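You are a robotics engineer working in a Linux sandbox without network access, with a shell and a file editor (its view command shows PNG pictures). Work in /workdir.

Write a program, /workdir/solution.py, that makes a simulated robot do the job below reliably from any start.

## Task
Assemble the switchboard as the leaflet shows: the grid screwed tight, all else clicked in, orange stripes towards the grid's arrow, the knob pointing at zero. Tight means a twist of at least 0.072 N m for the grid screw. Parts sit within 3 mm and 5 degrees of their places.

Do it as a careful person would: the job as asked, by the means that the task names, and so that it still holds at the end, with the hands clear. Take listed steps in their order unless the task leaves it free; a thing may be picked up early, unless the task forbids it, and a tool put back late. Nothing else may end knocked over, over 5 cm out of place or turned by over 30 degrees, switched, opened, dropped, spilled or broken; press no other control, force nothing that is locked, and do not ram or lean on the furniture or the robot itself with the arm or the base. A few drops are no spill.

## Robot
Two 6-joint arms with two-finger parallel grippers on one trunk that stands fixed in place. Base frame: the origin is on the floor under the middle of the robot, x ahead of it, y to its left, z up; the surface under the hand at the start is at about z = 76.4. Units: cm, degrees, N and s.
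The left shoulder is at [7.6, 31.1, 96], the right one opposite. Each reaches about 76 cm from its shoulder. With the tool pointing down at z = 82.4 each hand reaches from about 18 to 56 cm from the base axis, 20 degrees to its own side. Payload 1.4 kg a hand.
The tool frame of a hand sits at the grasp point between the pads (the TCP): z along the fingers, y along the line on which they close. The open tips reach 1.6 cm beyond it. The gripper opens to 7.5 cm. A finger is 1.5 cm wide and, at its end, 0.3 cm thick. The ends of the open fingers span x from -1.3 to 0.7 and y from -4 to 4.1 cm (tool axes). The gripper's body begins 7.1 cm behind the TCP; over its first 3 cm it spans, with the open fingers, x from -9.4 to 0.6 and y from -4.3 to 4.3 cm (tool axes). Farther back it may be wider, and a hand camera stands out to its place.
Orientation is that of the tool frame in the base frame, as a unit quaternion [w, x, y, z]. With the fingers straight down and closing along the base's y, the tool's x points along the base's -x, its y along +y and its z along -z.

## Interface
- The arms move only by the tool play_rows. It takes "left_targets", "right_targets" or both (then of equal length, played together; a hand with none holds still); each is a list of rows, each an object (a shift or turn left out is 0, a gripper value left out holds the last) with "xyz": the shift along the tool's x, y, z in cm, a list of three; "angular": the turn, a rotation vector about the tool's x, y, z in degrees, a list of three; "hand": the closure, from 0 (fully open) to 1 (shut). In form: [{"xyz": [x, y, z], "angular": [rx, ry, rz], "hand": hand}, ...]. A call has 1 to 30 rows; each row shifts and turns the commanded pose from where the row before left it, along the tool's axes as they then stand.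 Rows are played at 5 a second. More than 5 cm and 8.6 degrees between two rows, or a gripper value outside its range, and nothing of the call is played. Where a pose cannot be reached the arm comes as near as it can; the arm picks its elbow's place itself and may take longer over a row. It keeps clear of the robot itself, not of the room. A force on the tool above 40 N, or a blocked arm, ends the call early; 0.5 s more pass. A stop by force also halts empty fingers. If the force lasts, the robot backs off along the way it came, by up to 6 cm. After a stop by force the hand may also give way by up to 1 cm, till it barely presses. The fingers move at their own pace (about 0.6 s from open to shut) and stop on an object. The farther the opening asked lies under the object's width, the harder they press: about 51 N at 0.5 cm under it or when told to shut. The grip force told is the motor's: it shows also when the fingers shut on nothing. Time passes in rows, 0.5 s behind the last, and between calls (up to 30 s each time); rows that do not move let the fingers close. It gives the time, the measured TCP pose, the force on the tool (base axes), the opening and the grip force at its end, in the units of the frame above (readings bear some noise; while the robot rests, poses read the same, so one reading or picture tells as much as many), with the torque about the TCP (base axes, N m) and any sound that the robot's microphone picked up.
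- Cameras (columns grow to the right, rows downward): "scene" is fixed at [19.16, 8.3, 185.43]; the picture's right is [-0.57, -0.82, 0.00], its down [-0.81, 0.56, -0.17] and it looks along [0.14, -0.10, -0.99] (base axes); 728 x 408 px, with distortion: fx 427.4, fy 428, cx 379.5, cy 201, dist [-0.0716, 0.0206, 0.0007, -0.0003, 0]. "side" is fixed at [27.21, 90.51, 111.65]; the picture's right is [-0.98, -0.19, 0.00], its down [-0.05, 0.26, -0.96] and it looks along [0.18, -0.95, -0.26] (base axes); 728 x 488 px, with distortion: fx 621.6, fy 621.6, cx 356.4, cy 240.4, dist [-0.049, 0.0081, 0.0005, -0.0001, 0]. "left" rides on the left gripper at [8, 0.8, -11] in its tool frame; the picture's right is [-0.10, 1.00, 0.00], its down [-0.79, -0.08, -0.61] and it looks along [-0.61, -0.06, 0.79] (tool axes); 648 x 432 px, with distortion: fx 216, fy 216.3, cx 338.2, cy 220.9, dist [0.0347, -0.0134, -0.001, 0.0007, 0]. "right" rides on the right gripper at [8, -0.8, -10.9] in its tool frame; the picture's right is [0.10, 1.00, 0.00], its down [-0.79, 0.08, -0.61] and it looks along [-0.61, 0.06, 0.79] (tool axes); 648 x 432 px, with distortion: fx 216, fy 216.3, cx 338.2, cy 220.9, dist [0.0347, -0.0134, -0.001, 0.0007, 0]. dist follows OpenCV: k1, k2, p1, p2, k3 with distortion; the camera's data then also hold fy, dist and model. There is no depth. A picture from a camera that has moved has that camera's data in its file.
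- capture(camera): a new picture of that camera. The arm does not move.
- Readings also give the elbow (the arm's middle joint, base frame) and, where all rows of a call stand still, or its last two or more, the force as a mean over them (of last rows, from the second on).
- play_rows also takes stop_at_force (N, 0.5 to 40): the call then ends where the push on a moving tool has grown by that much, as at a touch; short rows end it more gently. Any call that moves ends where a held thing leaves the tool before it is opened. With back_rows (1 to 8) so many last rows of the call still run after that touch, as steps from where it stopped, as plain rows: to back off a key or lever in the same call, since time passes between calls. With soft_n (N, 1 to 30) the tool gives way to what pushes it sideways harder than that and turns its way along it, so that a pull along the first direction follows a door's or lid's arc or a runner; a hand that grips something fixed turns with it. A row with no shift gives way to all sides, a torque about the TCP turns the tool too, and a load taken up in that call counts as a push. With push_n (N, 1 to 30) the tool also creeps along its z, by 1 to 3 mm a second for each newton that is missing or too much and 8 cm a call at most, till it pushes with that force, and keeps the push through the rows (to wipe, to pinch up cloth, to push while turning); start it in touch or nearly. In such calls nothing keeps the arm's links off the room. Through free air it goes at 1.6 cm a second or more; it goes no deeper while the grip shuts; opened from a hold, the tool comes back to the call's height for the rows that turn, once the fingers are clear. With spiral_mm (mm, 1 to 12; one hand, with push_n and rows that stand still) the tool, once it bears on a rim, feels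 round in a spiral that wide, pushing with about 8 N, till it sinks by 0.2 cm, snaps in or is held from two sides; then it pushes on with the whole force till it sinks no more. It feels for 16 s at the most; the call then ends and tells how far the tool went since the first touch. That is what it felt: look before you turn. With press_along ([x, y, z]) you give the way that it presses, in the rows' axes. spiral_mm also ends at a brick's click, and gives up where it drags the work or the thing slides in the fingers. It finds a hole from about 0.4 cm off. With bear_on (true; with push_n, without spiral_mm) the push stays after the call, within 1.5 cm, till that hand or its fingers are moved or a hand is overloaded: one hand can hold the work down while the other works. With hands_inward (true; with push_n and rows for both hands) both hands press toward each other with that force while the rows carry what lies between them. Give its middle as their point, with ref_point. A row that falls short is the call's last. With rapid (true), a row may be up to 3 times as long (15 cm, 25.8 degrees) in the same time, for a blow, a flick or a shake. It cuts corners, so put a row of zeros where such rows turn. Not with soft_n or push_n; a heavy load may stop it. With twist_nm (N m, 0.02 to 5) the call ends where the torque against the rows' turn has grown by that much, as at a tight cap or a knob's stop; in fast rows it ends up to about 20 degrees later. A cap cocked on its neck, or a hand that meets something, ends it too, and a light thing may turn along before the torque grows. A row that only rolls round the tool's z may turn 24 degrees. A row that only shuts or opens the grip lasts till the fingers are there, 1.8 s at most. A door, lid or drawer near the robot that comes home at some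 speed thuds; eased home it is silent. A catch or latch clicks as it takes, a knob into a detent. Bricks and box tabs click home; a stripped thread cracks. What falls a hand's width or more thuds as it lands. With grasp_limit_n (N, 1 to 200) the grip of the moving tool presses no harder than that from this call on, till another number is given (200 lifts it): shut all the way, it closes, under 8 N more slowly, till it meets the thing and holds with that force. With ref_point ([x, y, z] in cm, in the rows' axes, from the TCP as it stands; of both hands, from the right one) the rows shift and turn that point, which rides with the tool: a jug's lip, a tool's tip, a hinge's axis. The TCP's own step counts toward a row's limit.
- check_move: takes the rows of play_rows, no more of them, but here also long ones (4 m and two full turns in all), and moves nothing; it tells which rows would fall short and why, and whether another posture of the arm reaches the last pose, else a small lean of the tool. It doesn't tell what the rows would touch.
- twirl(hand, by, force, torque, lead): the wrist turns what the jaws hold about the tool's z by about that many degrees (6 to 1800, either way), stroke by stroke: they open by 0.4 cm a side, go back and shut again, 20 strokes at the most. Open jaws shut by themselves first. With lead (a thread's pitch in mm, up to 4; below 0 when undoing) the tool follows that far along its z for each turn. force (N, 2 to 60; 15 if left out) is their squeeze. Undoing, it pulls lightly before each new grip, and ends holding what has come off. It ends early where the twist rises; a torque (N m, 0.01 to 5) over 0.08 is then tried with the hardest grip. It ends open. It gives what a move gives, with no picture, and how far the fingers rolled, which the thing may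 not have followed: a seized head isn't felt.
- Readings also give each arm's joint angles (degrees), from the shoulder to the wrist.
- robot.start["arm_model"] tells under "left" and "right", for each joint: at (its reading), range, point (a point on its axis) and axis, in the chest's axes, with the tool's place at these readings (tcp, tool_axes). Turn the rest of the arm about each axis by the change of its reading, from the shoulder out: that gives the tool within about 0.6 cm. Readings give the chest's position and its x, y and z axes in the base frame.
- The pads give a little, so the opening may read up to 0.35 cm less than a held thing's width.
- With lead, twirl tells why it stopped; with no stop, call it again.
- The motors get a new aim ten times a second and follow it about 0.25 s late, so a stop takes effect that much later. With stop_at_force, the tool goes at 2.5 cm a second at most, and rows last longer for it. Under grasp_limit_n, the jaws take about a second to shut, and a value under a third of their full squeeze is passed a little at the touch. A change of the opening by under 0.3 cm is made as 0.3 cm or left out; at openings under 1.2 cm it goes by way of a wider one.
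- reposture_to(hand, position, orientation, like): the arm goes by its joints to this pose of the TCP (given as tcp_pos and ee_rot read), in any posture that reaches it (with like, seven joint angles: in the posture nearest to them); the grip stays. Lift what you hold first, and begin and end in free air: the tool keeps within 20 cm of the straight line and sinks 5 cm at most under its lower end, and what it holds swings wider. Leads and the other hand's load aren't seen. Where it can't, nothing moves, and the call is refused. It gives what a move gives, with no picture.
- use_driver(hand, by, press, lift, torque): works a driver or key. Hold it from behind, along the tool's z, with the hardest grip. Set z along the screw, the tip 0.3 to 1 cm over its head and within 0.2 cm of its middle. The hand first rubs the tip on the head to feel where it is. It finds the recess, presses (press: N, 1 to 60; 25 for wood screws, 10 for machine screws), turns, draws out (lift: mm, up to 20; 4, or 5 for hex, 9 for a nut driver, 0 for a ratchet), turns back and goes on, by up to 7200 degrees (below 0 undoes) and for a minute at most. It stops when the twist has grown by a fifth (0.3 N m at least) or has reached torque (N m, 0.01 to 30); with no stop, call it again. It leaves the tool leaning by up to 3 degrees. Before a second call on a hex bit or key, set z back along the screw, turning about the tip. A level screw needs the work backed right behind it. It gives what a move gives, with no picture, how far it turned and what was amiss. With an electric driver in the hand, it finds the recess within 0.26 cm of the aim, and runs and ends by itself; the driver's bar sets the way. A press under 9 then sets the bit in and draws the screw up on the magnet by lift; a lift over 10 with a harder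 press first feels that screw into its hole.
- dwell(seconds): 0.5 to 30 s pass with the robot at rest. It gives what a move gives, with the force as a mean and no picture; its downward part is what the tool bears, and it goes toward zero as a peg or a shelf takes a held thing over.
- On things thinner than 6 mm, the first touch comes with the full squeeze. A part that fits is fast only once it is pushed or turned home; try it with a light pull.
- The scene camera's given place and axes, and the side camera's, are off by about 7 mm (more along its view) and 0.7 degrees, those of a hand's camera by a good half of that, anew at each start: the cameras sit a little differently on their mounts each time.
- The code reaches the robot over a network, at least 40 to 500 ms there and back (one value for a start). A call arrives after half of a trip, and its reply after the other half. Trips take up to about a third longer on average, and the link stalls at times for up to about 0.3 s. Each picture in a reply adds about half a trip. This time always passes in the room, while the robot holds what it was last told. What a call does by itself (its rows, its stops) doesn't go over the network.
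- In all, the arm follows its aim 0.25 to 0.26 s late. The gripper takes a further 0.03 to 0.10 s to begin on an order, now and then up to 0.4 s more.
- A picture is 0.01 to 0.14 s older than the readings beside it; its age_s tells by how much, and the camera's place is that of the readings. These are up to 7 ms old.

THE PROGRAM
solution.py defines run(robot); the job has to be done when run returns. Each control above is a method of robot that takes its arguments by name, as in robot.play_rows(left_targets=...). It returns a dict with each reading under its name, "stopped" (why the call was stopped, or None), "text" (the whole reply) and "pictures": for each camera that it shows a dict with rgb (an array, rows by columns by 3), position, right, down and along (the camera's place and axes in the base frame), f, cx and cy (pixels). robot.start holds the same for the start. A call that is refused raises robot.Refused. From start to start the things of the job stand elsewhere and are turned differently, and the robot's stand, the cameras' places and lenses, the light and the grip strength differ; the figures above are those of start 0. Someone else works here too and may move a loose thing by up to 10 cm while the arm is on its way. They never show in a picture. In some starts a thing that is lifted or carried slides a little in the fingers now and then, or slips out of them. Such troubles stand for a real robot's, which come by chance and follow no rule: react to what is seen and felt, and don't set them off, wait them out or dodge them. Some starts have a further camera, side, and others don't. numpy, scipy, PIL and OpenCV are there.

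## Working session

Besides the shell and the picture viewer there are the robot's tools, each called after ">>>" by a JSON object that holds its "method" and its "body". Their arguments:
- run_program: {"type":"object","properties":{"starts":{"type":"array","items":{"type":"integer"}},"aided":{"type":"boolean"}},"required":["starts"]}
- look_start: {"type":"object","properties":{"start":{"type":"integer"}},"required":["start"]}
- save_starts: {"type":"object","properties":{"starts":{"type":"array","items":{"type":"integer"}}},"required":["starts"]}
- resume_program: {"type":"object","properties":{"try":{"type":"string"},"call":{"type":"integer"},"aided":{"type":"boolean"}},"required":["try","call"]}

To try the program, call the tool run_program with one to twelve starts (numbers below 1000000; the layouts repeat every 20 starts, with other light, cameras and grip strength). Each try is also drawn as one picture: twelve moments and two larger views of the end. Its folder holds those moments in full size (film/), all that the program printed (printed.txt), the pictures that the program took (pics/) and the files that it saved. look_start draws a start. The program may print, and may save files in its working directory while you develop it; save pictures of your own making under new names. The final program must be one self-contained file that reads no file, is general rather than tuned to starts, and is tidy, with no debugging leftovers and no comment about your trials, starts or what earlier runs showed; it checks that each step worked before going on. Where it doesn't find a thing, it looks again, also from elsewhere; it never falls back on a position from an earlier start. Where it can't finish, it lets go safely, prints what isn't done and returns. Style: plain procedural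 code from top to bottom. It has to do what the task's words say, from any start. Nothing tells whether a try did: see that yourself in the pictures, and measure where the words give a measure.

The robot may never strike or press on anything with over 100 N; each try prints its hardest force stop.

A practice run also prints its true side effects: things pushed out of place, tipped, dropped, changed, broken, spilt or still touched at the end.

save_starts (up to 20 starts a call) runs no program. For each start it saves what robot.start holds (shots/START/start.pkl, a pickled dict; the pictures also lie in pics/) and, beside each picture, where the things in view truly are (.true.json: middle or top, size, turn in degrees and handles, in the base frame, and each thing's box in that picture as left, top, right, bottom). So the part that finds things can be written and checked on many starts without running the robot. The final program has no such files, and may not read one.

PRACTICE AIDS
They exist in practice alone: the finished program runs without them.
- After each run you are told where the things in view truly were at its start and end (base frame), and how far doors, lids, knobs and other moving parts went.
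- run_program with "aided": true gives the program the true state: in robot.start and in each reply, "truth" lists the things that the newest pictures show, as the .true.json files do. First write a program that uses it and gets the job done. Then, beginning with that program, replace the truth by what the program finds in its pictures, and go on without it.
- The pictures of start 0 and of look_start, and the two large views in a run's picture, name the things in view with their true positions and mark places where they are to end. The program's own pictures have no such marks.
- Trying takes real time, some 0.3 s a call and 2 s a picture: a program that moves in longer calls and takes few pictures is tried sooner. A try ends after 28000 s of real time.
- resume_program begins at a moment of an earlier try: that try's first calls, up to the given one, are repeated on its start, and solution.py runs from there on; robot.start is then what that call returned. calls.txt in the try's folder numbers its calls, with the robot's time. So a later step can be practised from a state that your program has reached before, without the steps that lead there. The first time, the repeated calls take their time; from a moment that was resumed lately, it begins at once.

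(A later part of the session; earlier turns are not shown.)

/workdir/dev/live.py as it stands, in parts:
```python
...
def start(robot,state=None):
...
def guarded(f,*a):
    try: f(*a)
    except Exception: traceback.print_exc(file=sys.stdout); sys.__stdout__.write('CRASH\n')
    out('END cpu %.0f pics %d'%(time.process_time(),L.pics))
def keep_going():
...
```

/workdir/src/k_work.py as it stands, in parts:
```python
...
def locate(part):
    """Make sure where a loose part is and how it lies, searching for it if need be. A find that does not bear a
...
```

```bash
cd /workdir && cat src/j_plan.py
```

```text
# ---------------------------------------------------------------- choosing how to take a part and where to put it

# A pinch: the yaw of the hand about the part, the point between the pads, the width there, a cost,
# and whether the part can go home held like this.
PINCHES = dict(
    grid=[(90, (0, y, 1.0), 1.3, abs(y) / 7, True) for y in (-3.5, 0, 3.5)]
    + [(0, (x, 0, 0.26), 2.8, 1.5, True) for x in (-3.7, 3.7)],
    plate=[(90, (0, y, 2.27), 1.4, abs(y) / 7, True) for y in (-4, 0, 4)]
    + [(0, (x, y, 1.4), 3.2, 2, False) for x in (-4, 4) for y in (-8.15, 8.15)],
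    knob=[(0, (0, 0, 0.85), 2.7, 0, True)],
    screw=[(0, (0, 0, 1.4), 0.8, 0, True), (0, (0, 0, 0.45), 0.35, 1, False)],
    **{kind: [(90, (0, 0, 2.05), 4.6, 0, True), (0, (0, 0, 2.05), 2 * SHAPES[kind].high[1], 0.7, False)]
       for kind in sum(LOOKALIKES, ())})

# Where on the pads that point may lie (the tool's x and z), and a cost.
CONTACTS = ((0.1, 1.08, 0), (-0.3, 1.08, 0.05), (0.15, 1.35, 0.2), (0.4, 1.22, 0.15), (-0.6, 0.98, 0.15),
            (0.52, 1.42, 0.5), (-0.33, 1.4, 0.5))
ROUND, EITHER_WAY = ("screw", "knob"), ("screw", "fuse", "indicator")
STAGING_COST, BENCH = 2.5, np.array([40.0, 0.0, 0.0])


@functools.lru_cache(None)
def grips_of(kind):
    """All tool poses in a part's frame, but for turns that leave the part's shape as it is."""
    grips, body = [], Record(shape=SHAPES[kind], pose=np.eye(4))
    for yaw, centre, width, cost, final in PINCHES[kind]:
        pitch, contact = lattice(range(-180, 180, 4 if kind == "screw" else 6), range(len(CONTACTS))).T
        x, z, more = np.array(CONTACTS)[contact.astype(int)].T
        tools = pointing(centre, yaw, pitch) @ poses(-np.c_[x, 0 * x, z], np.eye(3))
        free = clearance(world.hands[0], tools, width + 0.5, [body]) > 0.07
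        grips += [Record(tool=tools[k], centre=np.array(centre, float), yaw=yaw, width=width,
                         cost=cost + more[k] if free[k] else np.inf, final=final and free[k] and abs(pitch[k]) < 55)
                  for k in range(len(tools))]
    return grips


def ease(hand, tools, floor, height_at, least_room=3):
    """A cost for each tool pose; it is infinite where the arm cannot get there or the hand plainly meets something."""
    points, berth = hand_points(hand, 1.5)
    outer, bulk = ConvexHull(points).vertices, np.vstack([PALM_POINTS[::3], carry(hand.mount, CAMERA_POINTS)])
    cost, some = np.full(tools.shape[:-2], np.inf), tools[..., 2, 2] < -0.5
    lowest = (tools[some][:, 2] @ np.c_[points[outer], np.ones(len(outer))].T - berth[outer]).min(1)
    some[some] = lowest > np.broadcast_to(floor, cost.shape)[some]
    tools = tools[some]
    room, tilt = joint_room(joints_for(hand, tools)), np.degrees(np.arccos(np.clip(-tools[:, 2, 2], -1, 1)))
    placed = bulk @ np.swapaxes(tools[:, :3, :3], 1, 2) + tools[:, None, :3, 3]
    fits = (room > least_room) & (placed[..., 2] > height_at(placed) + 0.6).all(1)
    cost[some] = np.where(fits, 6 / (np.abs(room) + 3) + 0.35 * (tilt / 45) ** 2, np.inf)
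    return cost


def seat_costs(hand, part, tools, grips, height_at):
    """For each turn of the part and each grip: the cost of putting it home. A steep tool and camera are best."""
    cost = ease(hand, tools, BOARD_Z + 2, height_at, 4) + [0 if grip.final else np.inf for grip in grips]
    sight = -tools[..., 2, :3] @ unit((0, 0, 1.2) - hand.mount[:3, 3])
    tilt, slant = (np.degrees(np.arccos(np.clip(cosine, -1, 1))) for cosine in (-tools[..., 2, 2], sight))
    cost += (np.maximum(tilt - 20, 0) / 16) ** 2 + 0.6 * (slant / 45) ** 2
    widths = np.broadcast_to([grip.width for grip in grips], cost.shape)
    for width in np.unique(widths[np.isfinite(cost)]):
        for opening in (width - 0.2, loose_opening(width)):
            some = np.isfinite(cost) & (widths == width)
            if some.any():
                cost[some] += np.where(clearance(hand, tools[some], opening, obstacles(part)) > 0.03, 0, np.inf)
    return cost


def loose_opening(width):
    return max(width + 0.55, 1.6)


def free_places(part, seat, height_at):
    """A few level places with room round them, handy for both arms, where the part can be set down: x, y, z, cost."""
    half, ways = part.shape.high[:2], circle(0, 0, 1, 32)
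    extent = 1 / np.abs(ways @ seat[:2, :2] / half).max(1) if part.shape.radius > 6 else np.full(32, norm(half))
    places = lattice(np.arange(20 + extent[0], 58, 1.5), np.arange(-42, 43, 1.5))
    level, margins = height_at(places), np.arange(-extent.max(), 12, 0.7)
    rings = np.maximum(extent + margins[:, None], 0)[..., None] * ways
    rises = height_at(places[:, None, None] + rings) - level[:, None, None]
    uneven, crowded = (np.abs(rises) > 0.1).mean(2), (rises > 1.2).mean(2)
    cost = (6 * uneven[:, margins < 3.5].mean(1) + 4 * crowded.mean(1) + 0.8 * (level < BOARD_Z - 0.1)
            + norm(places - seat[:2, 3], axis=1) / 40 + (np.maximum(norm(places - (6, 0), axis=1) - 30, 0) / 25) ** 2
            + (places[:, 1] / 35) ** 2 + np.maximum(28 - places[:, 0], 0) / 4)
    cost[uneven[:, margins < 1.3].any(1) | (level > BOARD_Z + 0.1)] = np.inf
    chosen = []
    while len(chosen) < 8 and np.isfinite(cost.min()):
        chosen.append(np.r_[places[cost.argmin()], level[cost.argmin()], cost.min()])
        cost[norm(places - chosen[-1][:2], axis=1) < 8] = np.inf
    return np.reshape(chosen, (-1, 4))


def stages_of(part, seat, places, yaw):
    """Ways to set the part down when the hand has this yaw about it: the poses in which it is let go, slightly
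    tipped perhaps, and those in which it comes to rest. A large part stays square to its seat."""
    shape, axis = part.shape, turn((0, 0, yaw))[:, 1]
    rests = (78, -78) if part.kind == "screw" else (0,) if shape.radius > 6 else (0, 90, -90, 180)
    tips = (0, 20, -20, 42, -42) if part.kind == "screw" else (0,) if shape.radius > 6 else (0, 8, -8, 16, -16)
    headings = yaw_of(seat) + np.arange(0, 360, 180 if shape.radius > 6 else 24)
    place, heading, rest = lattice(range(len(places)), headings, rests).T
    place = places[place.astype(int)]

    def frames(angles):
        axes = turns(2, heading) @ Rotation.from_rotvec(np.outer(np.radians(angles), axis)).as_matrix()
        lowest = (axes[:, 2] @ (shape.corners - shape.middle).T).min(1)
        return poses(place[:, :3] - np.outer(lowest, UP) - axes @ shape.middle, axes)

    return Record(rest=frames(rest), release=np.array([frames(rest + tip * np.sign(rest + 0.1)) for tip in tips]),
                  floor=place[:, 2], cost=0.4 * place[:, 3] + np.abs(tips)[:, None] / max(max(tips), 1))


def onward_costs(stages, grips, seats, seat, height_at):
    """For each turn of the part: what it would cost to get it home from each stage, or a guess where it can't be."""
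    useful = np.flatnonzero(np.isfinite(seats).any((0, 1)))
    tilt = np.degrees(np.arccos(np.clip(stages.rest[:, 2, 2], -1, 1)))
    best = np.tile(9 + tilt / 22 + norm(stages.rest[:, :2, 3] - seat[:2, 3], axis=1) / 12, (seats.shape[1], 1))
    for (index, hand), half in itertools.product(enumerate(world.hands), (0, 1)) if len(useful) else ():
        tools = stages.rest[:, None] @ (flat(0, 0, 0, 180 * half) @ np.array([grips[g].tool for g in useful]))
        picks = ease(hand, tools, stages.floor[:, None] + 0.03, height_at, 6) + [grips[g].cost for g in useful]
        turned = np.roll(seats[index], half * seats.shape[1] // 2, axis=0)[:, useful]
        best = np.minimum(best, (picks + turned[:, None]).min(2))
    return best


def way_out(hand, tool, opening, bodies, ways):
    """The first of the shifts by which the open hand can come to the tool pose and leave it."""
    for way in ways:
        tools = poses(tool[:3, 3] + np.vstack([np.outer((0, 0.15, 0.4, 0.7, 1), way), way + UP]), tool[:3, :3])
        if (joint_room(joints_for(hand, tools[:-1])) > 1).all() and (clearance(hand, tools, opening, bodies) > 0.03).all():
            return way
    return None


def approach_of(hand, part, tool, width):
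    """The opening with which to come to the part, and the shift that leads away from it; None if there is no room."""
    others, back = obstacles(part), -tool[:3, 2]
    sideways, corners = unit(np.cross(tool[:3, 1], UP)), carry(part.pose, part.shape.corners)
    sideways *= np.sign(sideways[0])
    ways = [3.5 * UP, 3.5 * back, 2 * UP + 2 * unit(back * (1, 1, 0)), 4 * sideways + 1.5 * UP, 5.5 * sideways + 0.1 * UP]
    least = min(0.9, gaps(corners, [SHELF]).min() - 0.12)
    ways = [way for way in ways if min(gaps(corners + shift, [SHELF]).min() for shift in (way / 3, way, way + 3 * UP)) > least]
    if clearance(hand, tool[None], width, others)[0] > 0.03:
        for opening in np.minimum(width + np.array([1.6, 0.9, 2.6]), FULL_OPENING):
            way = way_out(hand, tool, opening, others + [part], ways)
            if way is not None:
                return opening, way
    return None


def best_stage(plan, part, stages, spin, turned, height_at):
    """Adds to the plan where to set the part down, should it not go home at once; returns the cost from there on."""
    plan.release = None
    if stages is not None:
        tools = stages.release @ inv(plan.hold @ turned)
        costs = STAGING_COST + stages.cost + stages.onward[spin] + ease(plan.hand, tools, stages.floor + 0.03, height_at)
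        for at in zip(*np.unravel_index(np.argsort(costs, axis=None)[:6], costs.shape)):
            if costs[at] < np.inf and way_out(plan.hand, tools[at], plan.width + 1.2, obstacles(part), [3.5 * UP]) is not None:
                plan.release, plan.rest = tools[at], stages.rest[at[1]] @ inv(turned)
                plan.floor = stages.floor[at[1]]
                return costs[at]
    return np.inf


def plan_move(part, seat, unease=0.0):
    """The best way to move the part: home if that goes well, else to a place where it lies better.

    Unease adds chance to the costs, so that what has failed is not simply done again."""
    grips, spins = grips_of(part.kind), np.arange(0, 360, 15 if part.kind in ROUND else 180)
    turned = poses(np.zeros(3), turns(2, spins))
    held = np.array([grip.tool for grip in grips])
    heights, wide_heights = relief(obstacles(part), BENCH, 60, 0.6), relief(obstacles(part), BENCH, 60, 1.0, 5)
    releases = shifted(seat, 0.3 * UP * (part.kind == "screw")) @ turned
    seats = np.array([seat_costs(hand, part, releases[:, None] @ held, grips, heights) for hand in world.hands])
    seat_spin = np.indices(seats.shape)[1]
    if part.kind in EITHER_WAY:
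        seat_spin[:], seats[:] = seats.argmin(1)[:, None], seats.min(1)[:, None]
    places = free_places(part, seat, heights)
    stages = {yaw: stages_of(part, seat, places, yaw) for yaw in {grip.yaw for grip in grips} if len(places)}
    for each in stages.values():
        each.onward = onward_costs(each, grips, seats, seat, wide_heights)
    least = STAGING_COST + min((each.onward.min() + each.cost.min() for each in stages.values()), default=np.inf)

    # A lying screw that is out of reach for a square pinch is fetched askew; the fingers turn it as they close.
    askew = range(-110, 115, 5) if part.kind == "screw" and abs(part.pose[2, 2]) < 0.96 else (0,)
    random, offers = np.random.default_rng(int(100 * unease)), []
    floor = min(carry(part.pose, part.shape.corners)[:, 2].min(), BOARD_Z) - 0.9 * (part.kind != "screw")
    for (index, hand), skew in itertools.product(enumerate(world.hands), askew):
        pivot = carry(part.pose, grips[0].centre)
        frames = nudged(part.pose, np.r_[0, 0, 0, 0, 0, skew], pivot) @ turned
        level = np.argsort(np.abs(frames[:, 2, 1]))[:2 if skew else None]
        tools = frames[level, None] @ held
        picks = (ease(hand, tools, floor, heights, 1.5) + [grip.cost for grip in grips] + np.sqrt(abs(skew)) / 2 + 0.2 * hand.parked
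                 + 4 * np.abs(tools[..., 2, 1]) + unease * random.random((len(level), len(grips) // len(CONTACTS))).repeat(len(CONTACTS), 1))
        direct = seats[index, level] + (np.inf if skew else 0)
        offers += [(picks[s, g] + min(direct[s, g], least), picks[s, g], direct[s, g], index, level[s], g, tools[s, g])
                   for s, g in np.argwhere(np.isfinite(picks))]
    best = Record(cost=np.inf)
    for bound, pick, direct, index, s, g, tool in sorted(offers, key=lambda offer: offer[0])[:4000]:
        if bound > best.cost - 0.1:
            break
        hand, grip = world.hands[index], grips[g]
        plan = Record(hand=hand, grip=inv(part.pose) @ tool, hold=inv(turned[s] @ grip.tool), width=grip.width,
                      centre=carry(turned[s], grip.centre), spin=flat(0, 0, 0, spins[seat_spin[index, s, g]] - spins[s]))
        staged = best_stage(plan, part, stages.get(grip.yaw), s, turned[s], wide_heights)
        plan.cost, plan.home = pick + min(direct, staged), direct <= staged
        approach = approach_of(hand, part, tool, grip.width) if plan.cost < best.cost else None
        if approach is not None:
            best, (plan.opening, plan.away) = plan, approach
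    return best if np.isfinite(best.cost) else None
```

```bash
cd /workdir
cat >> dev/live.py <<'EOF'
def some(robot,kinds):
    """only one part of each of these kinds (a kind may repeat)"""
    spy=start(robot); keep_going(); f=env.fit_part; kinds=list(kinds); env.tighten=lambda s:True
    def g(p):
        if p.kind not in kinds: return True
        kinds.remove(p.kind); return f(p)
    env.fit_part=g; guarded(env.run,spy)
START=int(os.getcwd().split('start')[-1]) if 'start' in os.getcwd() else None
EOF
cat > solution.py <<'EOF'
import sys; sys.path.insert(0,'/workdir/dev')
from live import *
def run(robot):
    some(robot,['grid','rocker','regulator','knob','plate'] if START==2 else ['grid','screw','screw','fuse','indicator'])
EOF
cd dev && python -c "import live"
```

```text
(no output)
```

>>> {"method": "run_program", "body": {"starts": [2,5], "aided": true}}

```text
start 2: the program ran to its end; ended at 502 s after 332 calls; force stops 0; side effects: none; picture: runs/038_start2/film.png
truly, at the start (base frame, cm): surface box middle [44.0, -11.6, 79.1], turned -89.0 degrees; module grid middle [57.0, 13.2, 78.8], turned -89.0 degrees; grid screw middle [63.1, -16.0, 78.1], turned -89.0 degrees; grid screw middle [63.2, -20.4, 78.1], turned -89.0 degrees; rocker switch module middle [42.2, 3.4, 79.0], turned -89.0 degrees; rocker switch module middle [42.1, 9.2, 79.0], turned -89.0 degrees; rocker switch module middle [42.0, 15.0, 79.0], turned -89.0 degrees; rocker switch module middle [41.8, 20.8, 79.0], turned -89.0 degrees; red indicator module middle [32.9, -29.2, 78.5], turned 148.0 degrees; black fuse module middle [45.7, -42.1, 78.5], turned 67.0 degrees; three-pin module middle [42.9, -35.2, 78.7], turned -45.0 degrees; fan regulator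 module middle [31.6, -46.0, 78.8], turned 164.0 degrees; regulator knob middle [40.8, -28.3, 78.1], turned 78.0 degrees; face plate middle [58.5, -36.8, 78.7], turned -89.0 degrees; switchboard kit board middle [49.5, -11.5, 77.2], turned -89.0 degrees; cross screwdriver middle [57.0, -11.4, 78.8], turned -88.0 degrees
truly, at the end (base frame, cm): surface box middle [44.3, -11.8, 79.1], turned -89.0 degrees; module grid middle [44.2, -11.9, 81.1], turned -89.0 degrees; grid screw middle [63.1, -16.0, 78.1], turned -89.0 degrees; grid screw middle [63.2, -20.4, 78.1], turned -89.0 degrees; rocker switch module middle [48.1, -6.7, 81.2], turned -89.0 degrees; rocker switch module middle [42.1, 9.2, 79.0], turned -89.0 degrees; rocker switch module middle [42.0, 15.0, 79.0], turned -89.0 degrees; rocker switch module middle [41.9, 20.8, 79.0], turned -89.0 degrees; red indicator module middle [32.9, -29.2, 78.5], turned 149.0 degrees; black fuse module middle [45.7, -42.1, 78.5], turned 67.0 degrees; three-pin module middle [43.0, -35.2, 78.7], turned -45.0 degrees; fan regulator module middle [40.3, -15.8, 81.4], turned -89.0 degrees; regulator knob middle [40.3, -15.8, 83.2], turned -88.0 degrees; face plate middle [44.2, -11.9, 81.8], turned -89.0 degrees; switchboard kit board middle [49.5, -11.5, 77.2], turned -89.0 degrees

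start 5: the program ran to its end; ended at 142 s after 56 calls; force stops 0; side effects: none; picture: runs/038_start5/film.png
truly, at the start (base frame, cm): surface box middle [39.5, -13.0, 79.1], turned -90.0 degrees; module grid middle [53.0, 11.5, 78.8], turned -90.0 degrees; grid screw middle [58.7, -14.8, 77.6], turned -9.0 degrees; grid screw middle [58.5, -22.2, 78.1], turned -90.0 degrees; rocker switch module middle [38.0, 2.0, 79.0], turned -90.0 degrees; rocker switch module middle [38.0, 7.8, 79.0], turned -90.0 degrees; rocker switch module middle [38.0, 13.6, 79.0], turned -90.0 degrees; rocker switch module middle [38.0, 19.4, 79.0], turned -90.0 degrees; red indicator module middle [25.9, -28.3, 78.0], turned 166.0 degrees; black fuse module middle [26.1, -43.2, 77.6], turned 167.0 degrees; three-pin module middle [33.5, -42.0, 78.7], turned -90.0 degrees; fan regulator module middle [41.2, -42.0, 79.1], turned -90.0 degrees; regulator knob middle [41.8, -27.3, 78.1], turned 19.0 degrees; face plate middle [53.5, -38.5, 78.7], turned -90.0 degrees; switchboard kit board middle [45.0, -13.0, 77.2], turned -90.0 degrees; cross screwdriver middle [52.5, -13.1, 78.8], turned -90.0 degrees
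truly, at the end (base frame, cm): surface box middle [39.5, -13.0, 79.1], turned -90.0 degrees; module grid middle [53.0, 11.5, 78.8], turned -90.0 degrees; grid screw middle [58.7, -14.8, 77.6], turned -9.0 degrees; grid screw middle [58.5, -22.2, 78.1], turned -90.0 degrees; rocker switch module middle [38.0, 2.0, 79.0], turned -90.0 degrees; rocker switch module middle [38.0, 7.8, 79.0], turned -90.0 degrees; rocker switch module middle [38.0, 13.6, 79.0], turned -90.0 degrees; rocker switch module middle [38.0, 19.4, 79.0], turned -90.0 degrees; red indicator module middle [25.9, -28.3, 78.0], turned 166.0 degrees; black fuse module middle [26.1, -43.2, 77.6], turned 167.0 degrees; three-pin module middle [33.5, -42.0, 78.7], turned -90.0 degrees; fan regulator module middle [41.2, -42.0, 79.1], turned -90.0 degrees; regulator knob middle [41.8, -27.3, 78.1], turned 19.0 degrees; face plate middle [53.5, -38.5, 78.7], turned -90.0 degrees; switchboard kit board middle [45.0, -13.0, 77.2], turned -90.0 degrees; cross screwdriver middle [52.5, -13.1, 78.8], turned -90.0 degrees
CRASH
```

```bash
cd /workdir; cat odd; ./odd 038
```

```text
#!/bin/bash
# odd RUN [start]: only the anomalies of a run's logs
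for d in /workdir/runs/$1_start${2:-*}; do echo "== ${d##*/}"
grep -E 'False|NONE|None|said|FAILED|REFUSED|Error|File|RESULT|AUDIT|END|seek ->|faces' $d/log.txt | grep -v -E 'press [0-9]+ False|since the first touch|spiral_mm False|seek -> True|faces True|turned \(2.5, 45' | sed -E 's/ +/ /g; s/\[ /[/g; s/ \]/]/g; s/^ //' | cut -d' ' -f2- | cut -c1-${W:-150} | head -${N:-14}
done
== 038_start2
c176 click_in False TRUE d[0.02 0. 0.24] yaw 1 tilt 6
c331 RESULT None
c331 AUDIT knob [-0.17 -0.03 0.05] yaw 1.0 tilt 0 scr? scr? rocker [-0.01 2.43 0.] yaw 0.0 tilt 0 rocker [-0.01 7.63 0.] yaw 0.0 tilt 0 rocker [-0.01 
c332 END cpu 70 pics 77
== 038_start5
"/workdir/dev/live.py", line 124, in safe
"/workdir/dev/live.py", line 52, in g
"/workdir/src/k_work.py", line 293, in fit_part
"/workdir/src/k_work.py", line 26, in locate
"/workdir/dev/live.py", line 52, in g
"/workdir/src/i_look.py", line 198, in inspect
"/workdir/src/i_look.py", line 136, in look_at
"/workdir/src/i_look.py", line 117, in look
"/workdir/dev/live.py", line 52, in g
"/workdir/src/i_look.py", line 98, in refine
"/workdir/src/i_look.py", line 42, in found_share
"/workdir/src/e_track.py", line 238, in fit_things
"/workdir/src/e_track.py", line 177, in best_draw
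sizes, right = np.linalg.svd(slopes, full_matrices=False)
```

```bash
cd /workdir && ls -l --time-style=full-iso runs/038_start2/ | awk '{print substr($7,1,8),$9}' | sort | awk 'NR%8==1' | tr '\n' ';'; echo; ls -l --time-style=full-iso runs/038_start5/ | awk '{print substr($7,1,8),$9}' | sort | awk 'NR%4==1' | tr '\n' ';'; echo; cat runs/038_start5/log.txt | cut -c1-200 | head -70; uptime; ps aux --sort=-%cpu | head -5 | cut -c1-200
```

```text
 ;21:48:43 p012.pk;21:49:57 p019.pk;21:52:02 p026.pk;21:54:18 90rocker.state;21:55:33 p041.pk;22:05:11 197regulator.state;22:06:48 p056.pk;22:09:59 p063.pk;22:12:58 p070.pk;22:16:10 p077.pk;
 ;21:48:09 p006.pk;21:49:05 p013.pk;21:50:11 p017.pk;21:50:48 p020.pk;21:52:16 p024.pk;21:52:56 log.txt;
   14 c10     calibrate right True
   14 c12     . p6 r  
   19 c14     . p7 r  
   22 c16     . p8 r  
   38 c24     calibrate left True
   38 c25     . p12 l  
   41 c27     . p13 l  
   45 c29     . p14 l  
   56 c32     . p15 r  
   60 c34     . p16 r  
   71 c37     . p17 l  
   71 c37   ready True board[46.0, -13.0, 77.2] yaw 0 tilt 0 box[40.4, -12.9, 79.1] yaw 1 tilt 0 [-0.14  0.7   0.24 -1.52 -1.87 -2.19] [ 0.14 -0.15  0.27 -0.1  -0.75 -0.05] [-0.15  0.42  0.67 -3.41 -1
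   71 c37   == state ready
   71 c37   seek grid plate driver knob rocker rocker rocker rocker indicator fuse socket regulator
   74 c39     . p18 l  
   78 c41     . p19 l  
   87 c44     . p20 r  
   90 c46     . p21 r  
   93 c48     . p22 r  
   93 c48   seek -> True
   93 c48      grid[53.7, 11.6, 78.8] yaw 0 tilt 0  TRUE d[-0.    0.03 -0.  ] yaw 0 tilt 0
   93 c48      plate[54.6, -38.3, 78.7] yaw 0 tilt 1  TRUE d[0.03 0.02 0.06] yaw 0 tilt 0
   93 c48      driver[53.3, -12.7, 78.9] yaw -1 tilt 0 
   93 c48      knob[42.9, -27.2, 78.2] yaw 124 tilt 6  TRUE d[-0.06 -0.   -0.06] yaw 109 tilt 0
   93 c48      rocker[38.8, 2.1, 79.1] yaw 0 tilt 1  TRUE d[-0.04 -0.03 -0.03] yaw 0 tilt 0
   93 c48      rocker[38.7, 19.4, 79.0] yaw -0 tilt 1  TRUE d[-0.03  0.04 -0.02] yaw 0 tilt 0
   93 c48      rocker[38.7, 13.6, 79.1] yaw -0 tilt 2  TRUE d[-0.04  0.04 -0.07] yaw 0 tilt 0
   93 c48      rocker[38.8, 7.9, 79.1] yaw -1 tilt 2  TRUE d[-0.04 -0.03 -0.07] yaw 0 tilt 0
   93 c48      indicator[26.9, -28.3, 78.0] yaw -104 tilt 69  TRUE d[ 0.   -0.03 -0.01] yaw -104 tilt 68
   93 c48      fuse[27.2, -43.4, 77.7] yaw 80 tilt 85  TRUE d[ 0.01  0.16 -0.06] yaw -103 tilt 90
   93 c48      socket[34.6, -42.2, 78.7] yaw 1 tilt 1  TRUE d[0.04 0.2  0.05] yaw 0 tilt 0
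   93 c48      regulator[42.4, -42.1, 79.2] yaw 1 tilt 1  TRUE d[-0.03  0.13 -0.04] yaw 0 tilt 0
   93 c48   seek screw screw
  118 c50     afresh box [ 0.02 -0.21 -0.    0.    0.    0.11] 83/0.59
  118 c50     . p23 r  
  121 c52     . p24 r  
  121 c52   seek -> True
  121 c52      screw[59.7, -14.6, 77.6] yaw 120 tilt 77  TRUE d[-0.05 -0.02  0.01] yaw 81 tilt 78
  121 c52      screw[59.6, -22.1, 78.1] yaw -0 tilt 0  TRUE d[-0.04  0.03  0.02] yaw 0 tilt 0
  121 c52   == state 52grid
  121 c52   FIT grid
Traceback (most recent call last):
  File "/workdir/dev/live.py", line 124, in safe
    try: g(p)
         ~^^^
  File "/workdir/dev/live.py", line 52, in g
    try: r=f(*a,**k)
           ~^^^^^^^^
  File "/workdir/src/k_work.py", line 293, in fit_part
    if part.base.lost and not find_box() or not locate(part):
                                                ~~~~~~^^^^^^
  File "/workdir/src/k_work.py", line 26, in locate
    found = not part.lost and inspect(part)
                              ~~~~~~~^^^^^^
  File "/workdir/dev/live.py", line 52, in g
    try: r=f(*a,**k)
           ~^^^^^^^^
  File "/workdir/src/i_look.py", line 198, in inspect
    views.append(look_at(middle, 14 + body.shape.radius, views, ignore=family(thing)))
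                 ~~~~~~~^^^^^^^^^^^^^^^^^^^^^^^^^^^^^^^^^^^^^^^^^^^^^^^^^^^^^^^^^^^^^
  File "/workdir/src/i_look.py", line 136, in look_at
    view = look(hand, ignore)
  File "/workdir/src/i_look.py", line 117, in look
    refine(view, ignore)
    ~~~~~~^^^^^^^^^^^^^^
  File "/workdir/dev/live.py", line 52, in g
    try: r=f(*a,**k)
           ~^^^^^^^^
  File "/workdir/src/i_look.py", line 98, in refine
    memory, view.shares = remember(), found_share(view, things)
USER       PID %CPU %MEM    VSZ   RSS TTY      STAT START   TIME COMMAND
root      5450  0.3  0.0      0     0 ?        I    10:27   2:45 [kdamond.0]
root         1  0.3  0.3  67116 14244 ?        S<Ll 06:04   3:13 /process_api --firecracker-init --addr 0.0.0.0:2024 --max-ws-buffer-size 32768 --block-local-connections --log-vsock-port 5002 --contro
root     10650  0.0  0.0      0     0 ?        I    21:21   0:00 [kworker/1:2-cgroup_pidlist_destroy]
```

```bash
cd /workdir && tail -22 runs/038_start5/log.txt | grep -v '\^' | cut -c1-200; ls -l --time-style=full-iso runs/038_start2/ | awk '{print substr($7,1,8),$9}' | sort | sed -n 38,62p | tr '\n' ';'; echo; W=170 L=60 ./sec 038 2 rocker; ls runs/038_start2 | grep -v '^p0'
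```

```text
  File "/workdir/src/i_look.py", line 98, in refine
    memory, view.shares = remember(), found_share(view, things)
  File "/workdir/src/i_look.py", line 42, in found_share
    return dict(zip(group, zip(*fit_things(view, group)))) if group else {}
  File "/workdir/src/e_track.py", line 238, in fit_things
    state = state + narrow * best_draw(strength, peak, narrow * slopes @ root)
  File "/workdir/src/e_track.py", line 177, in best_draw
    left, sizes, right = np.linalg.svd(slopes, full_matrices=False)
    u, s, vh = gufunc(a, signature=signature)
    raise LinAlgError("SVD did not converge")
numpy.linalg.LinAlgError: SVD did not converge
  135 c55   RESULT the grid and all steps after it
  135 c55   AUDIT grid [13.5 24.5 -2.3] yaw 0.0 tilt 0 plate [ 14.  -25.5  -3.1] yaw 0.0 tilt 0 knob [  6.2  -10.4   -5.05] yaw 109.0 tilt 0 scr? scr? rocker [-5.4  9.8 -2.2] yaw 0.0 tilt 0 rocker [-5
Not done: the grid and all steps after it
  142 c56   END cpu 31 pics 25
21:54:47 p038.pk;21:55:02 p039.pk;21:55:13 p040.pk;21:55:33 p041.pk;21:55:52 p042.pk;21:55:59 p043.pk;21:58:39 p044.pk;22:00:45 p045.pk;22:03:16 p046.pk;22:03:24 p047.pk;22:03:27 p048.pk;22:05:11 197regulator.state;22:05:21 p049.pk;22:05:27 p050.pk;22:05:37 p051.pk;22:05:41 p052.pk;22:06:01 p053.pk;22:06:20 p054.pk;22:06:36 p055.pk;22:06:48 p056.pk;22:06:56 p057.pk;22:07:07 p058.pk;22:09:00 241knob.state;22:09:08 p059.pk;22:09:13 p060.pk;
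c90 FIT rocker
c94 inspect True rocker[42.9, 3.0, 79.0] yaw 1 tilt 1 TRUE d[-0.06 0.01 0.] yaw 1 tilt 0
c94 plan right HOME cost 1.2 tilt 7 hold 6 w4.6 open 6.2 pad [0.1 1.08] away [0. 0. 3.5]
c107 take True w 4.52 g 56.8 slip [0.08 0.01 0.11 -0.18 -0.37 0.08] TRUE d[-0.12 0.01 0.01] yaw 1 tilt 0
c120 line_up True off [-0.02 0.05 1.84 -0.42 -0.11 -0.01] TRUE d[-0.07 -0.06 0.09] yaw 1 tilt 1
c125 press 4 False F [-0. 0. 3.] h 0.93
c133 press 30 False F [-2. 3. 27.] z 84.01
c149 press 30 False F [-2. 3. 27.] z 84.00
c166 press 30 False F [-2. 2. 26.] z 83.66
c176 click_in False TRUE d[0.02 0. 0.24] yaw 1 tilt 6
c178 . p46 r ind:44/0.0 MISSED indicator 
c180 off_seat 0.28 6.2 TRUE d[0.1 0. -0.02] yaw 1 tilt 6
c195 press 30 True F [-2. 1. 26.] z 83.62
c197 click_in True TRUE d[-0.09 -0.03 -0.22] yaw 1 tilt 0
c197 put_home True off [-0. -0. -0. 0. -0. -0.] TRUE d[-0.2 -0.02 0.05] yaw 1 tilt 0
c197 FIT rocker -> True cpu 41
197regulator.state
241knob.state
280plate.state
52grid.state
90rocker.state
calls.txt
film
film.png
log.txt
pics
printed.txt
ready.state
solution.py
```

```bash
cd /workdir && sed -n '/FIT rocker/,/FIT rocker ->/p' runs/038_start2/log.txt | cut -c1-140 | grep -v "\. p3" ; sed -n 118,136p runs/038_start2/calls.txt | cut -c1-260; cat dev/pk.py; S=2.0 C=3 python dev/pk.py 038 2 43 44 45 46 47 48
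```

```text
  167 c90   FIT rocker
  172 c94     inspect True rocker[42.9, 3.0, 79.0] yaw 1 tilt 1  TRUE d[-0.06  0.01  0.  ] yaw 1 tilt 0
  172 c94     plan right HOME cost 1.2 tilt 7 hold 6 w4.6 open 6.2 pad [0.1  1.08] away [0.  0.  3.5]
  188 c107    take True w 4.52 g 56.8 slip [ 0.08  0.01  0.11 -0.18 -0.37  0.08]  TRUE d[-0.12  0.01  0.01] yaw 1 tilt 0
  191 c109        . p40 r roc:75/0.7 
  195 c114        . p41 r roc:81/0.6 
  199 c118        . p42 r roc:77/0.7 
  200 c120        . p43 r roc:81/0.7 
  200 c120      line_up True off [-0.02  0.05  1.84 -0.42 -0.11 -0.01]  TRUE d[-0.07 -0.06  0.09] yaw 1 tilt 1
  207 c125      press 4 False F [-0.  0.  3.] h 0.93
  220 c133        press 30 False F [-2.  3. 27.] z 84.01
  233 c144        . p44 r  
  242 c149        press 30 False F [-2.  3. 27.] z 84.00
  256 c160        . p45 r  
  266 c166        press 30 False F [-2.  2. 26.] z 83.66
  280 c176      click_in False  TRUE d[0.02 0.   0.24] yaw 1 tilt 6
  282 c178        . p46 r ind:44/0.0 MISSED indicator 
  285 c180        . p47 r  
  285 c180      off_seat 0.28 6.2  TRUE d[ 0.1   0.   -0.02] yaw 1 tilt 6
  285 c181      . p48 r  
  308 c195        press 30 True F [-2.  1. 26.] z 83.62
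  311 c197      click_in True  TRUE d[-0.09 -0.03 -0.22] yaw 1 tilt 0
  311 c197    put_home True off [-0. -0. -0.  0. -0. -0.]  TRUE d[-0.2  -0.02  0.05] yaw 1 tilt 0
  311 c197  FIT rocker -> True cpu 41
118 199.0 s capture
119 200.2 s play_rows
120 200.4 s capture
121 201.6 s play_rows
122 202.5 s play_rows
123 203.4 s play_rows
124 204.4 s play_rows
125 206.7 s play_rows
126 208.1 s play_rows
127 209.6 s play_rows
128 210.8 s play_rows
129 211.9 s play_rows
130 212.8 s play_rows
131 215.1 s play_rows
132 217.3 s play_rows
133 219.6 s play_rows
134 220.9 s play_rows
135 222.1 s play_rows
136 223.4 s play_rows
# pk.py RUN START n n n  : tile logged looks with overlays (env S scale, C columns, CROP x0,y0,x1,y1, RAW=1)
from env import *
d=glob.glob(f'/workdir/runs/{sys.argv[1]}*start{sys.argv[2]}')[0]; ims=[]; s=float(os.environ.get('S',1))
for n in sys.argv[3:]:
    v=load_pk(f'{d}/p{int(n):03d}.pk'); hb=[Record(shape=PALM,pose=v.d["tool"])]+[Record(shape=f,pose=v.d['tool']@flat(0,sd*v.d['width']/2,0)) for f,sd in zip(FINGERS,(1,-1))]
    im=draw(v,[] if os.environ.get('RAW') else v.bodies,hb,s) if not os.environ.get('RAW') else cv2.resize((255*(np.clip(v.rgb[...,::-1],0,255)/255)**.75).astype('u1'),None,fx=s,fy=s,interpolation=cv2.INTER_CUBIC)
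    if os.environ.get('CROP'): a,b,c,e=(int(int(x)*s) for x in os.environ['CROP'].split(',')); im=im[b:e,a:c]
    ims.append(label(im,n))
tile(ims,int(os.environ.get('C',2)))
```

```bash
cd /workdir && cat src/c_edges.py
```

```text
# ---------------------------------------------------------------- fitting solids to the edges in a picture

GAMMA = 1.6


def make_view(picture):
    axes = np.array([picture["right"], picture["down"], picture["along"]], float).T
    u, _, v = np.linalg.svd(axes)
    return Record(rgb=np.asarray(picture["rgb"], np.float32), pose=pose(picture["position"], u @ v),
                  focal=np.array([picture["f"], picture.get("fy", picture["f"])]),
                  centre=np.array([picture["cx"], picture["cy"]]),
                  dist=np.array(picture.get("dist", np.zeros(5)), float))


def pixels(view, local):
    """Where points, given in the camera's frame, show in the picture."""
    xy = np.clip(local[..., :2] / np.maximum(local[..., 2:], 0.5), -2, 2)
    x, y = xy[..., 0], xy[..., 1]
    k1, k2, p1, p2, k3 = view.dist
    r2 = x * x + y * y
    near = np.minimum(r2, 4.0)
    bend = 1 + near * (k1 + near * (k2 + near * k3))
    return view.centre + view.focal * np.stack([x * bend + 2 * p1 * x * y + p2 * (r2 + 2 * x * x),
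                                                y * bend + 2 * p2 * x * y + p1 * (r2 + 2 * y * y)], -1)


def project(view, points):
    return pixels(view, carry(inv(view.pose), points))


def sight_lines(view, spots):
    matrix = np.array([[view.focal[0], 0, view.centre[0]], [0, view.focal[1], view.centre[1]], [0, 0, 1]])
    xy = cv2.undistortPoints(np.asarray(spots, float).reshape(-1, 1, 2), matrix, view.dist)[:, 0]
    return np.c_[xy, np.ones(len(xy))] @ view.pose[:3, :3].T


def in_picture(view, local, margin=3):
    spots = pixels(view, local)
    size = np.array(view.rgb.shape[1::-1])
    return (local[..., 2] > 2) & ((spots > margin) & (spots < size - 1 - margin)).all(-1)


def sample(image, spots):
    spots = spots.astype(np.float32)
    return cv2.remap(image, spots[..., 0], spots[..., 1], cv2.INTER_LINEAR, borderMode=cv2.BORDER_REPLICATE)


def stress_hue(change):
    """Colour changes with their hue part enlarged, since shadows leave that part alone."""
    mean = change.mean(-1, keepdims=True)
    return (mean + 2.2 * (change - mean)) / np.sqrt(3)


def edge_points(view, bodies, others, spacing):
    """Points along those edges of the bodies that should show, with the colour step expected across each."""
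    eye, found = view.pose[:3, 3], []
    for index, body in enumerate(bodies):
        shape, to_camera = body.shape, inv(view.pose) @ body.pose
        facing = np.einsum("eij,ej->ei", shape.beside, carry(inv(body.pose), eye) - shape.edges[:, 0]) > 0
        crease = (shape.beside[:, 0] * shape.beside[:, 1]).sum(1) < 0.75
        edges = shape.edges[(facing[:, 0] != facing[:, 1]) | (facing.all(1) & crease)]
        ends = carry(to_camera, edges)
        shown = in_picture(view, ends).any(1) & (ends[..., 2] > 2).all(1)
        if not shown.any():
            continue
        edges, ends = edges[shown], ends[shown]
        length = norm(np.diff(pixels(view, ends), axis=1)[:, 0], axis=1) + 1e-6
        total = np.cumsum(length)
        step = min(spacing, max(1.5, total[-1] / 150))
        stops = np.arange(step / 2, total[-1], step)
        at = np.searchsorted(total, stops)
        way = edges[at, 1] - edges[at, 0]
        found.append(np.c_[np.full(len(at), index), edges[at, 1] - way * ((total[at] - stops) / length[at])[:, None],
                           unit(way)])
    found = np.vstack(found + [np.zeros((0, 7))])
    marks = Record(body=found[:, 0].astype(int), point=found[:, 1:4], way=found[:, 4:])
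    local, _, across = place_marks(view, bodies, marks)
    offsets = np.array([-2.2, -0.5, 0.5, 2.2])[:, None, None] * np.c_[across / view.focal, np.zeros(len(local))]
    rays = (local / local[:, 2:] + offsets).reshape(-1, 3) @ view.pose[:3, :3].T
    depth, which, paint, normal = cast(bodies + others, eye, rays)
    depth, which, paint = depth.reshape(4, -1), which.reshape(4, -1), paint.reshape(4, -1)
    colour = COLOURS[paint] + np.log(np.interp(normal[:, 2], (-1, 0, 1), (0.35, 0.62, 1))).reshape(4, -1, 1)
    steps = stress_hue(np.diff(colour, axis=0))
    steps[:, (paint[1:3] == PAINT["steel"]).all(0)] = 0
    size = norm(steps, axis=2)
    slack = 0.1 + local[:, 2] * 3 / view.focal[0]
    own = ((which[1:3] == marks.body) & (np.abs(depth[1:3] - local[:, 2]) < slack)).any(0)
    good = (own & (depth[1:3].min(0) > local[:, 2] - slack) & in_picture(view, local) & (size[1] > 0.22)
            & (np.maximum(size[0], size[2]) < 0.7 * size[1]) & (paint != PAINT["other"]).all(0))
    shiny = (paint[1:3] == PAINT["steel"]).any(0) & np.isin(paint[1:3], (PAINT["wood"], PAINT["cloth"])).any(0)
    steps[1, shiny] -= steps[1, shiny].mean(1, keepdims=True)
    return Record(body=marks.body[good], point=marks.point[good], way=marks.way[good], step=steps[1][good])


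def place_marks(view, bodies, marks):
    """Edge points in the camera's frame and in the picture, and the picture's direction across their edges."""
    frames = (inv(view.pose) @ np.array([body.pose for body in bodies]))[marks.body]
    local = np.einsum("nij,nj->ni", frames[:, :3, :3], marks.point) + frames[:, :3, 3]
    spots = pixels(view, local)
    along = unit(pixels(view, local + 0.02 * np.einsum("nij,nj->ni", frames[:, :3, :3], marks.way)) - spots)
    return local, spots, np.c_[-along[:, 1], along[:, 0]]


def edge_responses(view, spots, across, step, reach):
    """How well each place within reach across each edge shows the expected step, and the peaks' exact places."""
    along = np.c_[across[:, 1], -across[:, 0]]
    line = spots[:, None] + np.arange(-reach - 2, reach + 3)[:, None] * across[:, None]
    profile = (sum(sample(view.rgb, line + k * along[:, None]) for k in (-1.2, 0, 1.2)) / 3 + 10) ** GAMMA
    change = profile[:, 2:] - profile[:, :-2]
    weight = stress_hue(unit(step))[:, None] / ((profile[:, 3:-1] + profile[:, 1:-3]) * GAMMA / 2)
    before, here, after = ((change[:, k:k + 2 * reach + 1] * weight).sum(2) for k in range(3))
    peak = (here >= before) & (here > after)
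    exact = np.arange(-reach, reach + 1) + np.where(peak, (after - before) / (2 * (2 * here - before - after) + 1e-9), 0)
    strength = np.clip(here / (0.3 * np.minimum(norm(step, axis=1), 1.0)[:, None] + 0.04), 0, 1.5)
    return strength, peak, exact


def mark_slopes(view, local, across, pivot):
    """Pixels that each edge point moves across its edge for each cm and degree that its body moves."""
    scaled = across * view.focal / local[:, 2:]
    shift = np.c_[scaled, -(scaled * local[:, :2]).sum(1) / local[:, 2]] @ view.pose[:3, :3].T
    return np.c_[shift, np.radians(np.cross(carry(view.pose, local) - pivot, shift))]


def middle_of(body):
    return carry(body.pose, body.shape.middle)
```

```bash
cd /workdir && RAW=1 S=2.0 C=3 CROP=230,110,450,300 python dev/pk.py 038 2 43 44 45 46 47 48; grep -n "def unit" -A4 src/a_base.py; grep -n "def turn_onto" -A10 src/a_base.py; grep -n "def cast" -A45 src/a_base.py
```

```text
62:def unit(vector):
63-    return vector / (norm(vector, axis=-1, keepdims=True) + 1e-12)
64-
65-
66-def angle_between(a, b):
70:def turn_onto(a, b):
71-    """The shortest turn that brings one direction onto another."""
72-    return turn(unit(np.cross(a, b)) * angle_between(a, b))
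73-
74-
75-def wrap(angle, period=360.0):
76-    return (angle + period / 2) % period - period / 2
77-
78-
79-# ---------------------------------------------------------------- solids made of convex pieces
80-
154:def cast(bodies, eye, rays):
155-    """What each ray from the eye meets first: depth, index of the body, paint and surface normal."""
156-    depth, which = np.full(len(rays), np.inf), np.full(len(rays), -1)
157-    paint, normal = np.full(len(rays), PAINT["other"]), np.tile(UP, (len(rays), 1))
158-    for index, body in enumerate(bodies):
159-        shape, axes = body.shape, body.pose[:3, :3]
160-        origin, local = (eye - body.pose[:3, 3]) @ axes, rays @ axes + 1e-9
161-        a, b = (shape.low - origin) / local, (shape.high - origin) / local
162-        near, far = np.minimum(a, b).max(1), np.maximum(a, b).min(1)
163-        some = np.flatnonzero((near <= far) & (far > 0) & (near < depth))
164-        if not len(some):
165-            continue
166-        slope = shape.planes[:, :3] @ local[some].T.astype(np.float32) + np.float32(1e-12)
167-        reach = -(shape.planes[:, :3] @ origin + shape.planes[:, 3]).astype(np.float32)[:, None] / slope
168-        entries = np.where(slope < 0, reach, -np.inf)
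169-        enter = np.maximum.reduceat(entries, shape.first)
170-        leave = np.minimum.reduceat(np.where(slope < 0, np.inf, reach), shape.first)
171-        enter[(enter > leave) | (enter <= 0)] = np.inf
172-        met, nearest = enter.argmin(0), enter.min(0)
173-        hit = nearest < depth[some]
174-        plane = np.where(shape.owner[:, None] == met[hit], entries[:, hit], -np.inf).argmax(0)
175-        some = some[hit]
176-        depth[some], which[some], paint[some] = nearest[hit], index, shape.paints[met[hit]]
177-        normal[some] = shape.planes[plane, :3] @ axes.T
178-    return depth, which, paint, normal
```

View /workdir/v/t.png

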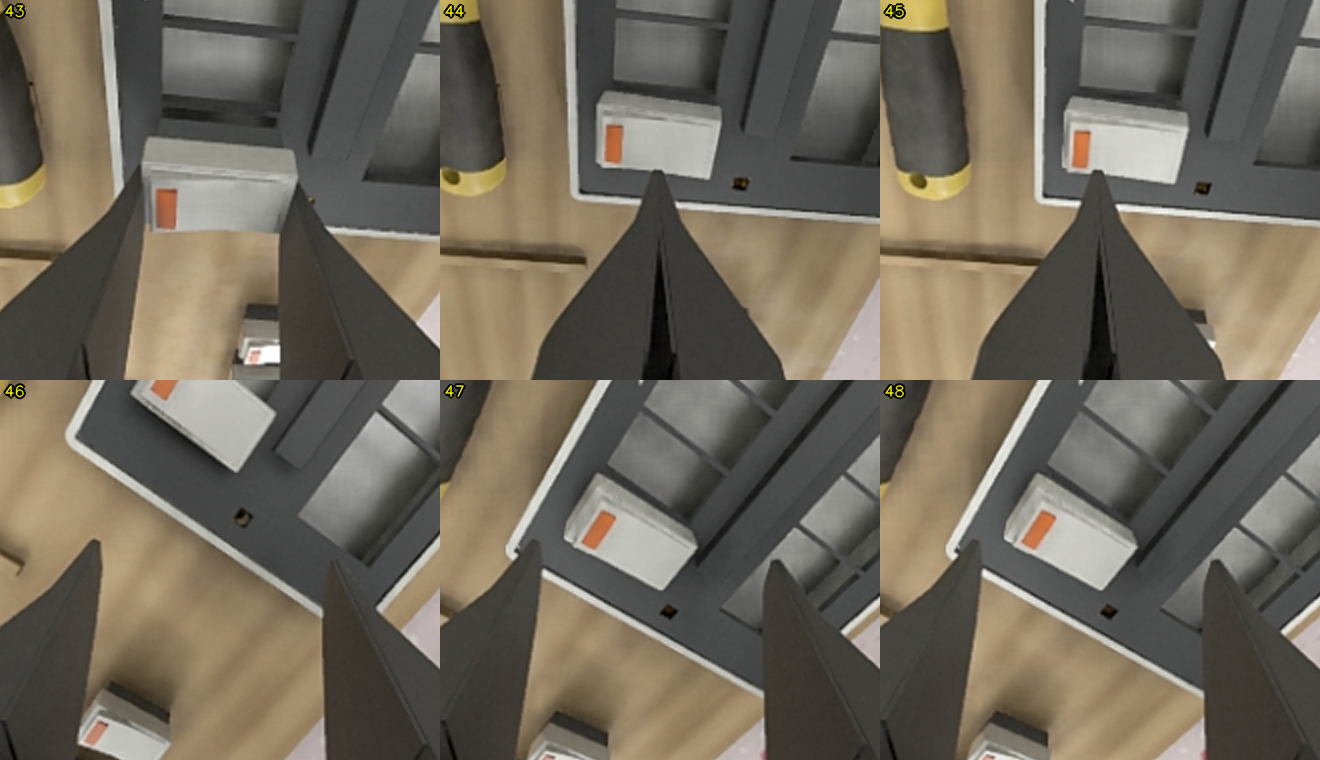

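```bash
cd /workdir && python dev/ins.py 036 | grep -E "roc|fus|ind" | cut -c1-170 | head -50; for k in regulator knob plate; do W=120 L=30 ./sec 038 2 $k | grep -E "press|line_up|click|FIT"; done
```

```text
0 c506 roc ho6 e0,0.1,0 t1 h1.32 S0.67 x OK
0 c610 roc ho6 e0.1,0.1,0.1 t1 h1.35 S0.83 x x !19 OK
0 c750 fus ho12 e0,0.3,0.4 t5 h0.53 !30 OK
0 c811 ind ho6 e0,0.2,0.1 t2 h1.27 S0.55 !30 OK
1 c454 roc ho6 e0,0,0 t0 h1.27 S0.75 !30 OK
1 c600 fus ho6 e0,0.4,0.6 t9 h0.65 x x x FAIL 0.68 t34
1 c822 ind ho0 e0,0.1,0.1 t1 h1.28 S0.66 !19 OK
15 c487 roc ho24 e0,-0.1,0 t2 h1.43 S0.81 x x OK
15 c662 roc ho6 e0,0,0 t1 h1.43 S0.81 !19 OK
15 c770 fus ho36 e0.1,0,-0.2 t1 h1.18 S0.62 x OK
19 c778 roc ho6 e0.1,0,-0.1 t3 h1.10 x x x FAIL 0.35 t10
19 c894 roc ho6 e-0.1,0.1,0 t5 h1.90 S1.08 !30 OK
19 c1027 fus ho0 e0.1,0.9,0.4 t2 h0.97 !30 OK
19 c1125 ind ho6 e0.2,0.5,0.2 t2 h1.21 S0.35 !19 OK
4 c441 roc ho6 e-0.1,0.1,0.1 t1 h1.38 S0.69 !19 OK
4 c485 roc ho6 e-0.1,0.1,0 t0 h1.37 S0.73 !30 OK
4 c525 roc ho6 e0,0,0.1 t0 h1.18 S0.60 !19 OK
4 c582 fus ho6 e0,0.4,0.6 t9 h0.69 x x x FAIL 0.67 t34
4 c796 ind ho0 e0,0.1,0.2 t2 h1.25 S1.29 FAIL 0.19 t3
4 c833 ind ho12 e0.1,0.1,0.1 t3 h0.95 !19 OK
8 c561 roc ho6 e0,0,0 t1 h1.14 S0.67 x x !30 OK
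8 c646 roc ho18 e0.1,-0.1,0 t1 h1.29 S0.81 !30 OK
8 c760 fus ho36 e0,0,-0.1 t1 h1.15 S0.58 x x x FAIL 0.49 t6
8 c906 ind ho0 e0,0,0.1 t1 h0.94 !19 OK
9 c455 roc ho6 e-0.1,0.1,0.1 t0 h1.22 S0.65 !19 OK
9 c549 roc ho0 e-0.1,0.1,0 t0 h1.38 S0.72 !30 OK
9 c584 roc ho6 e-0.1,0.1,0 t1 h0.89 x x !19 OK
9 c738 fus ho6 e0,0,0 t1 h0.97 !19 OK
9 c827 ind ho6 e0,0.1,0 t5 h1.01 x !30 OK
c197 FIT regulator
c227 line_up True off [-0.05 -0. 1.8 0.11 0.11 0.1] TRUE d[0. -0.09 0.1] yaw 1 tilt 3
c232 press 4 False F [-0. -0. 2.] h 0.07
c239 press 30 True F [-2. 3. 27.] z 83.35
c241 click_in True TRUE d[-0.04 -0.1 0.09] yaw 1 tilt 0
c241 FIT regulator -> True cpu 50
c241 FIT knob
c269 line_up True off [0. -0.02 1.14 -0.01 0.24 0.16] TRUE d[0. -0.11 -0.08] yaw 2 tilt 1
c271 press 4 False F [-1. 0. 3.] h 0.22
c278 press 19 True F [-3. 2. 18.] z 85.43
c280 click_in True TRUE d[0.01 -0.02 0.06] yaw 2 tilt 0
c280 FIT knob -> True cpu 60
c280 FIT plate
c309 line_up True off [0. -0.06 2.25 -0.13 0.03 -0.28] TRUE d[-0.02 0.09 -0.09] yaw -0 tilt 0
c314 press 4 False F [-1. -1. 3.] h 0.62
c320 press 4 False F [0. 1. 2.] h 0.38
c327 press 19 True F [-1. 3. 18.] z 84.57
c329 click_in True TRUE d[-0.02 0.03 0.16] yaw -0 tilt 0
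c329 FIT plate -> True cpu 69
```

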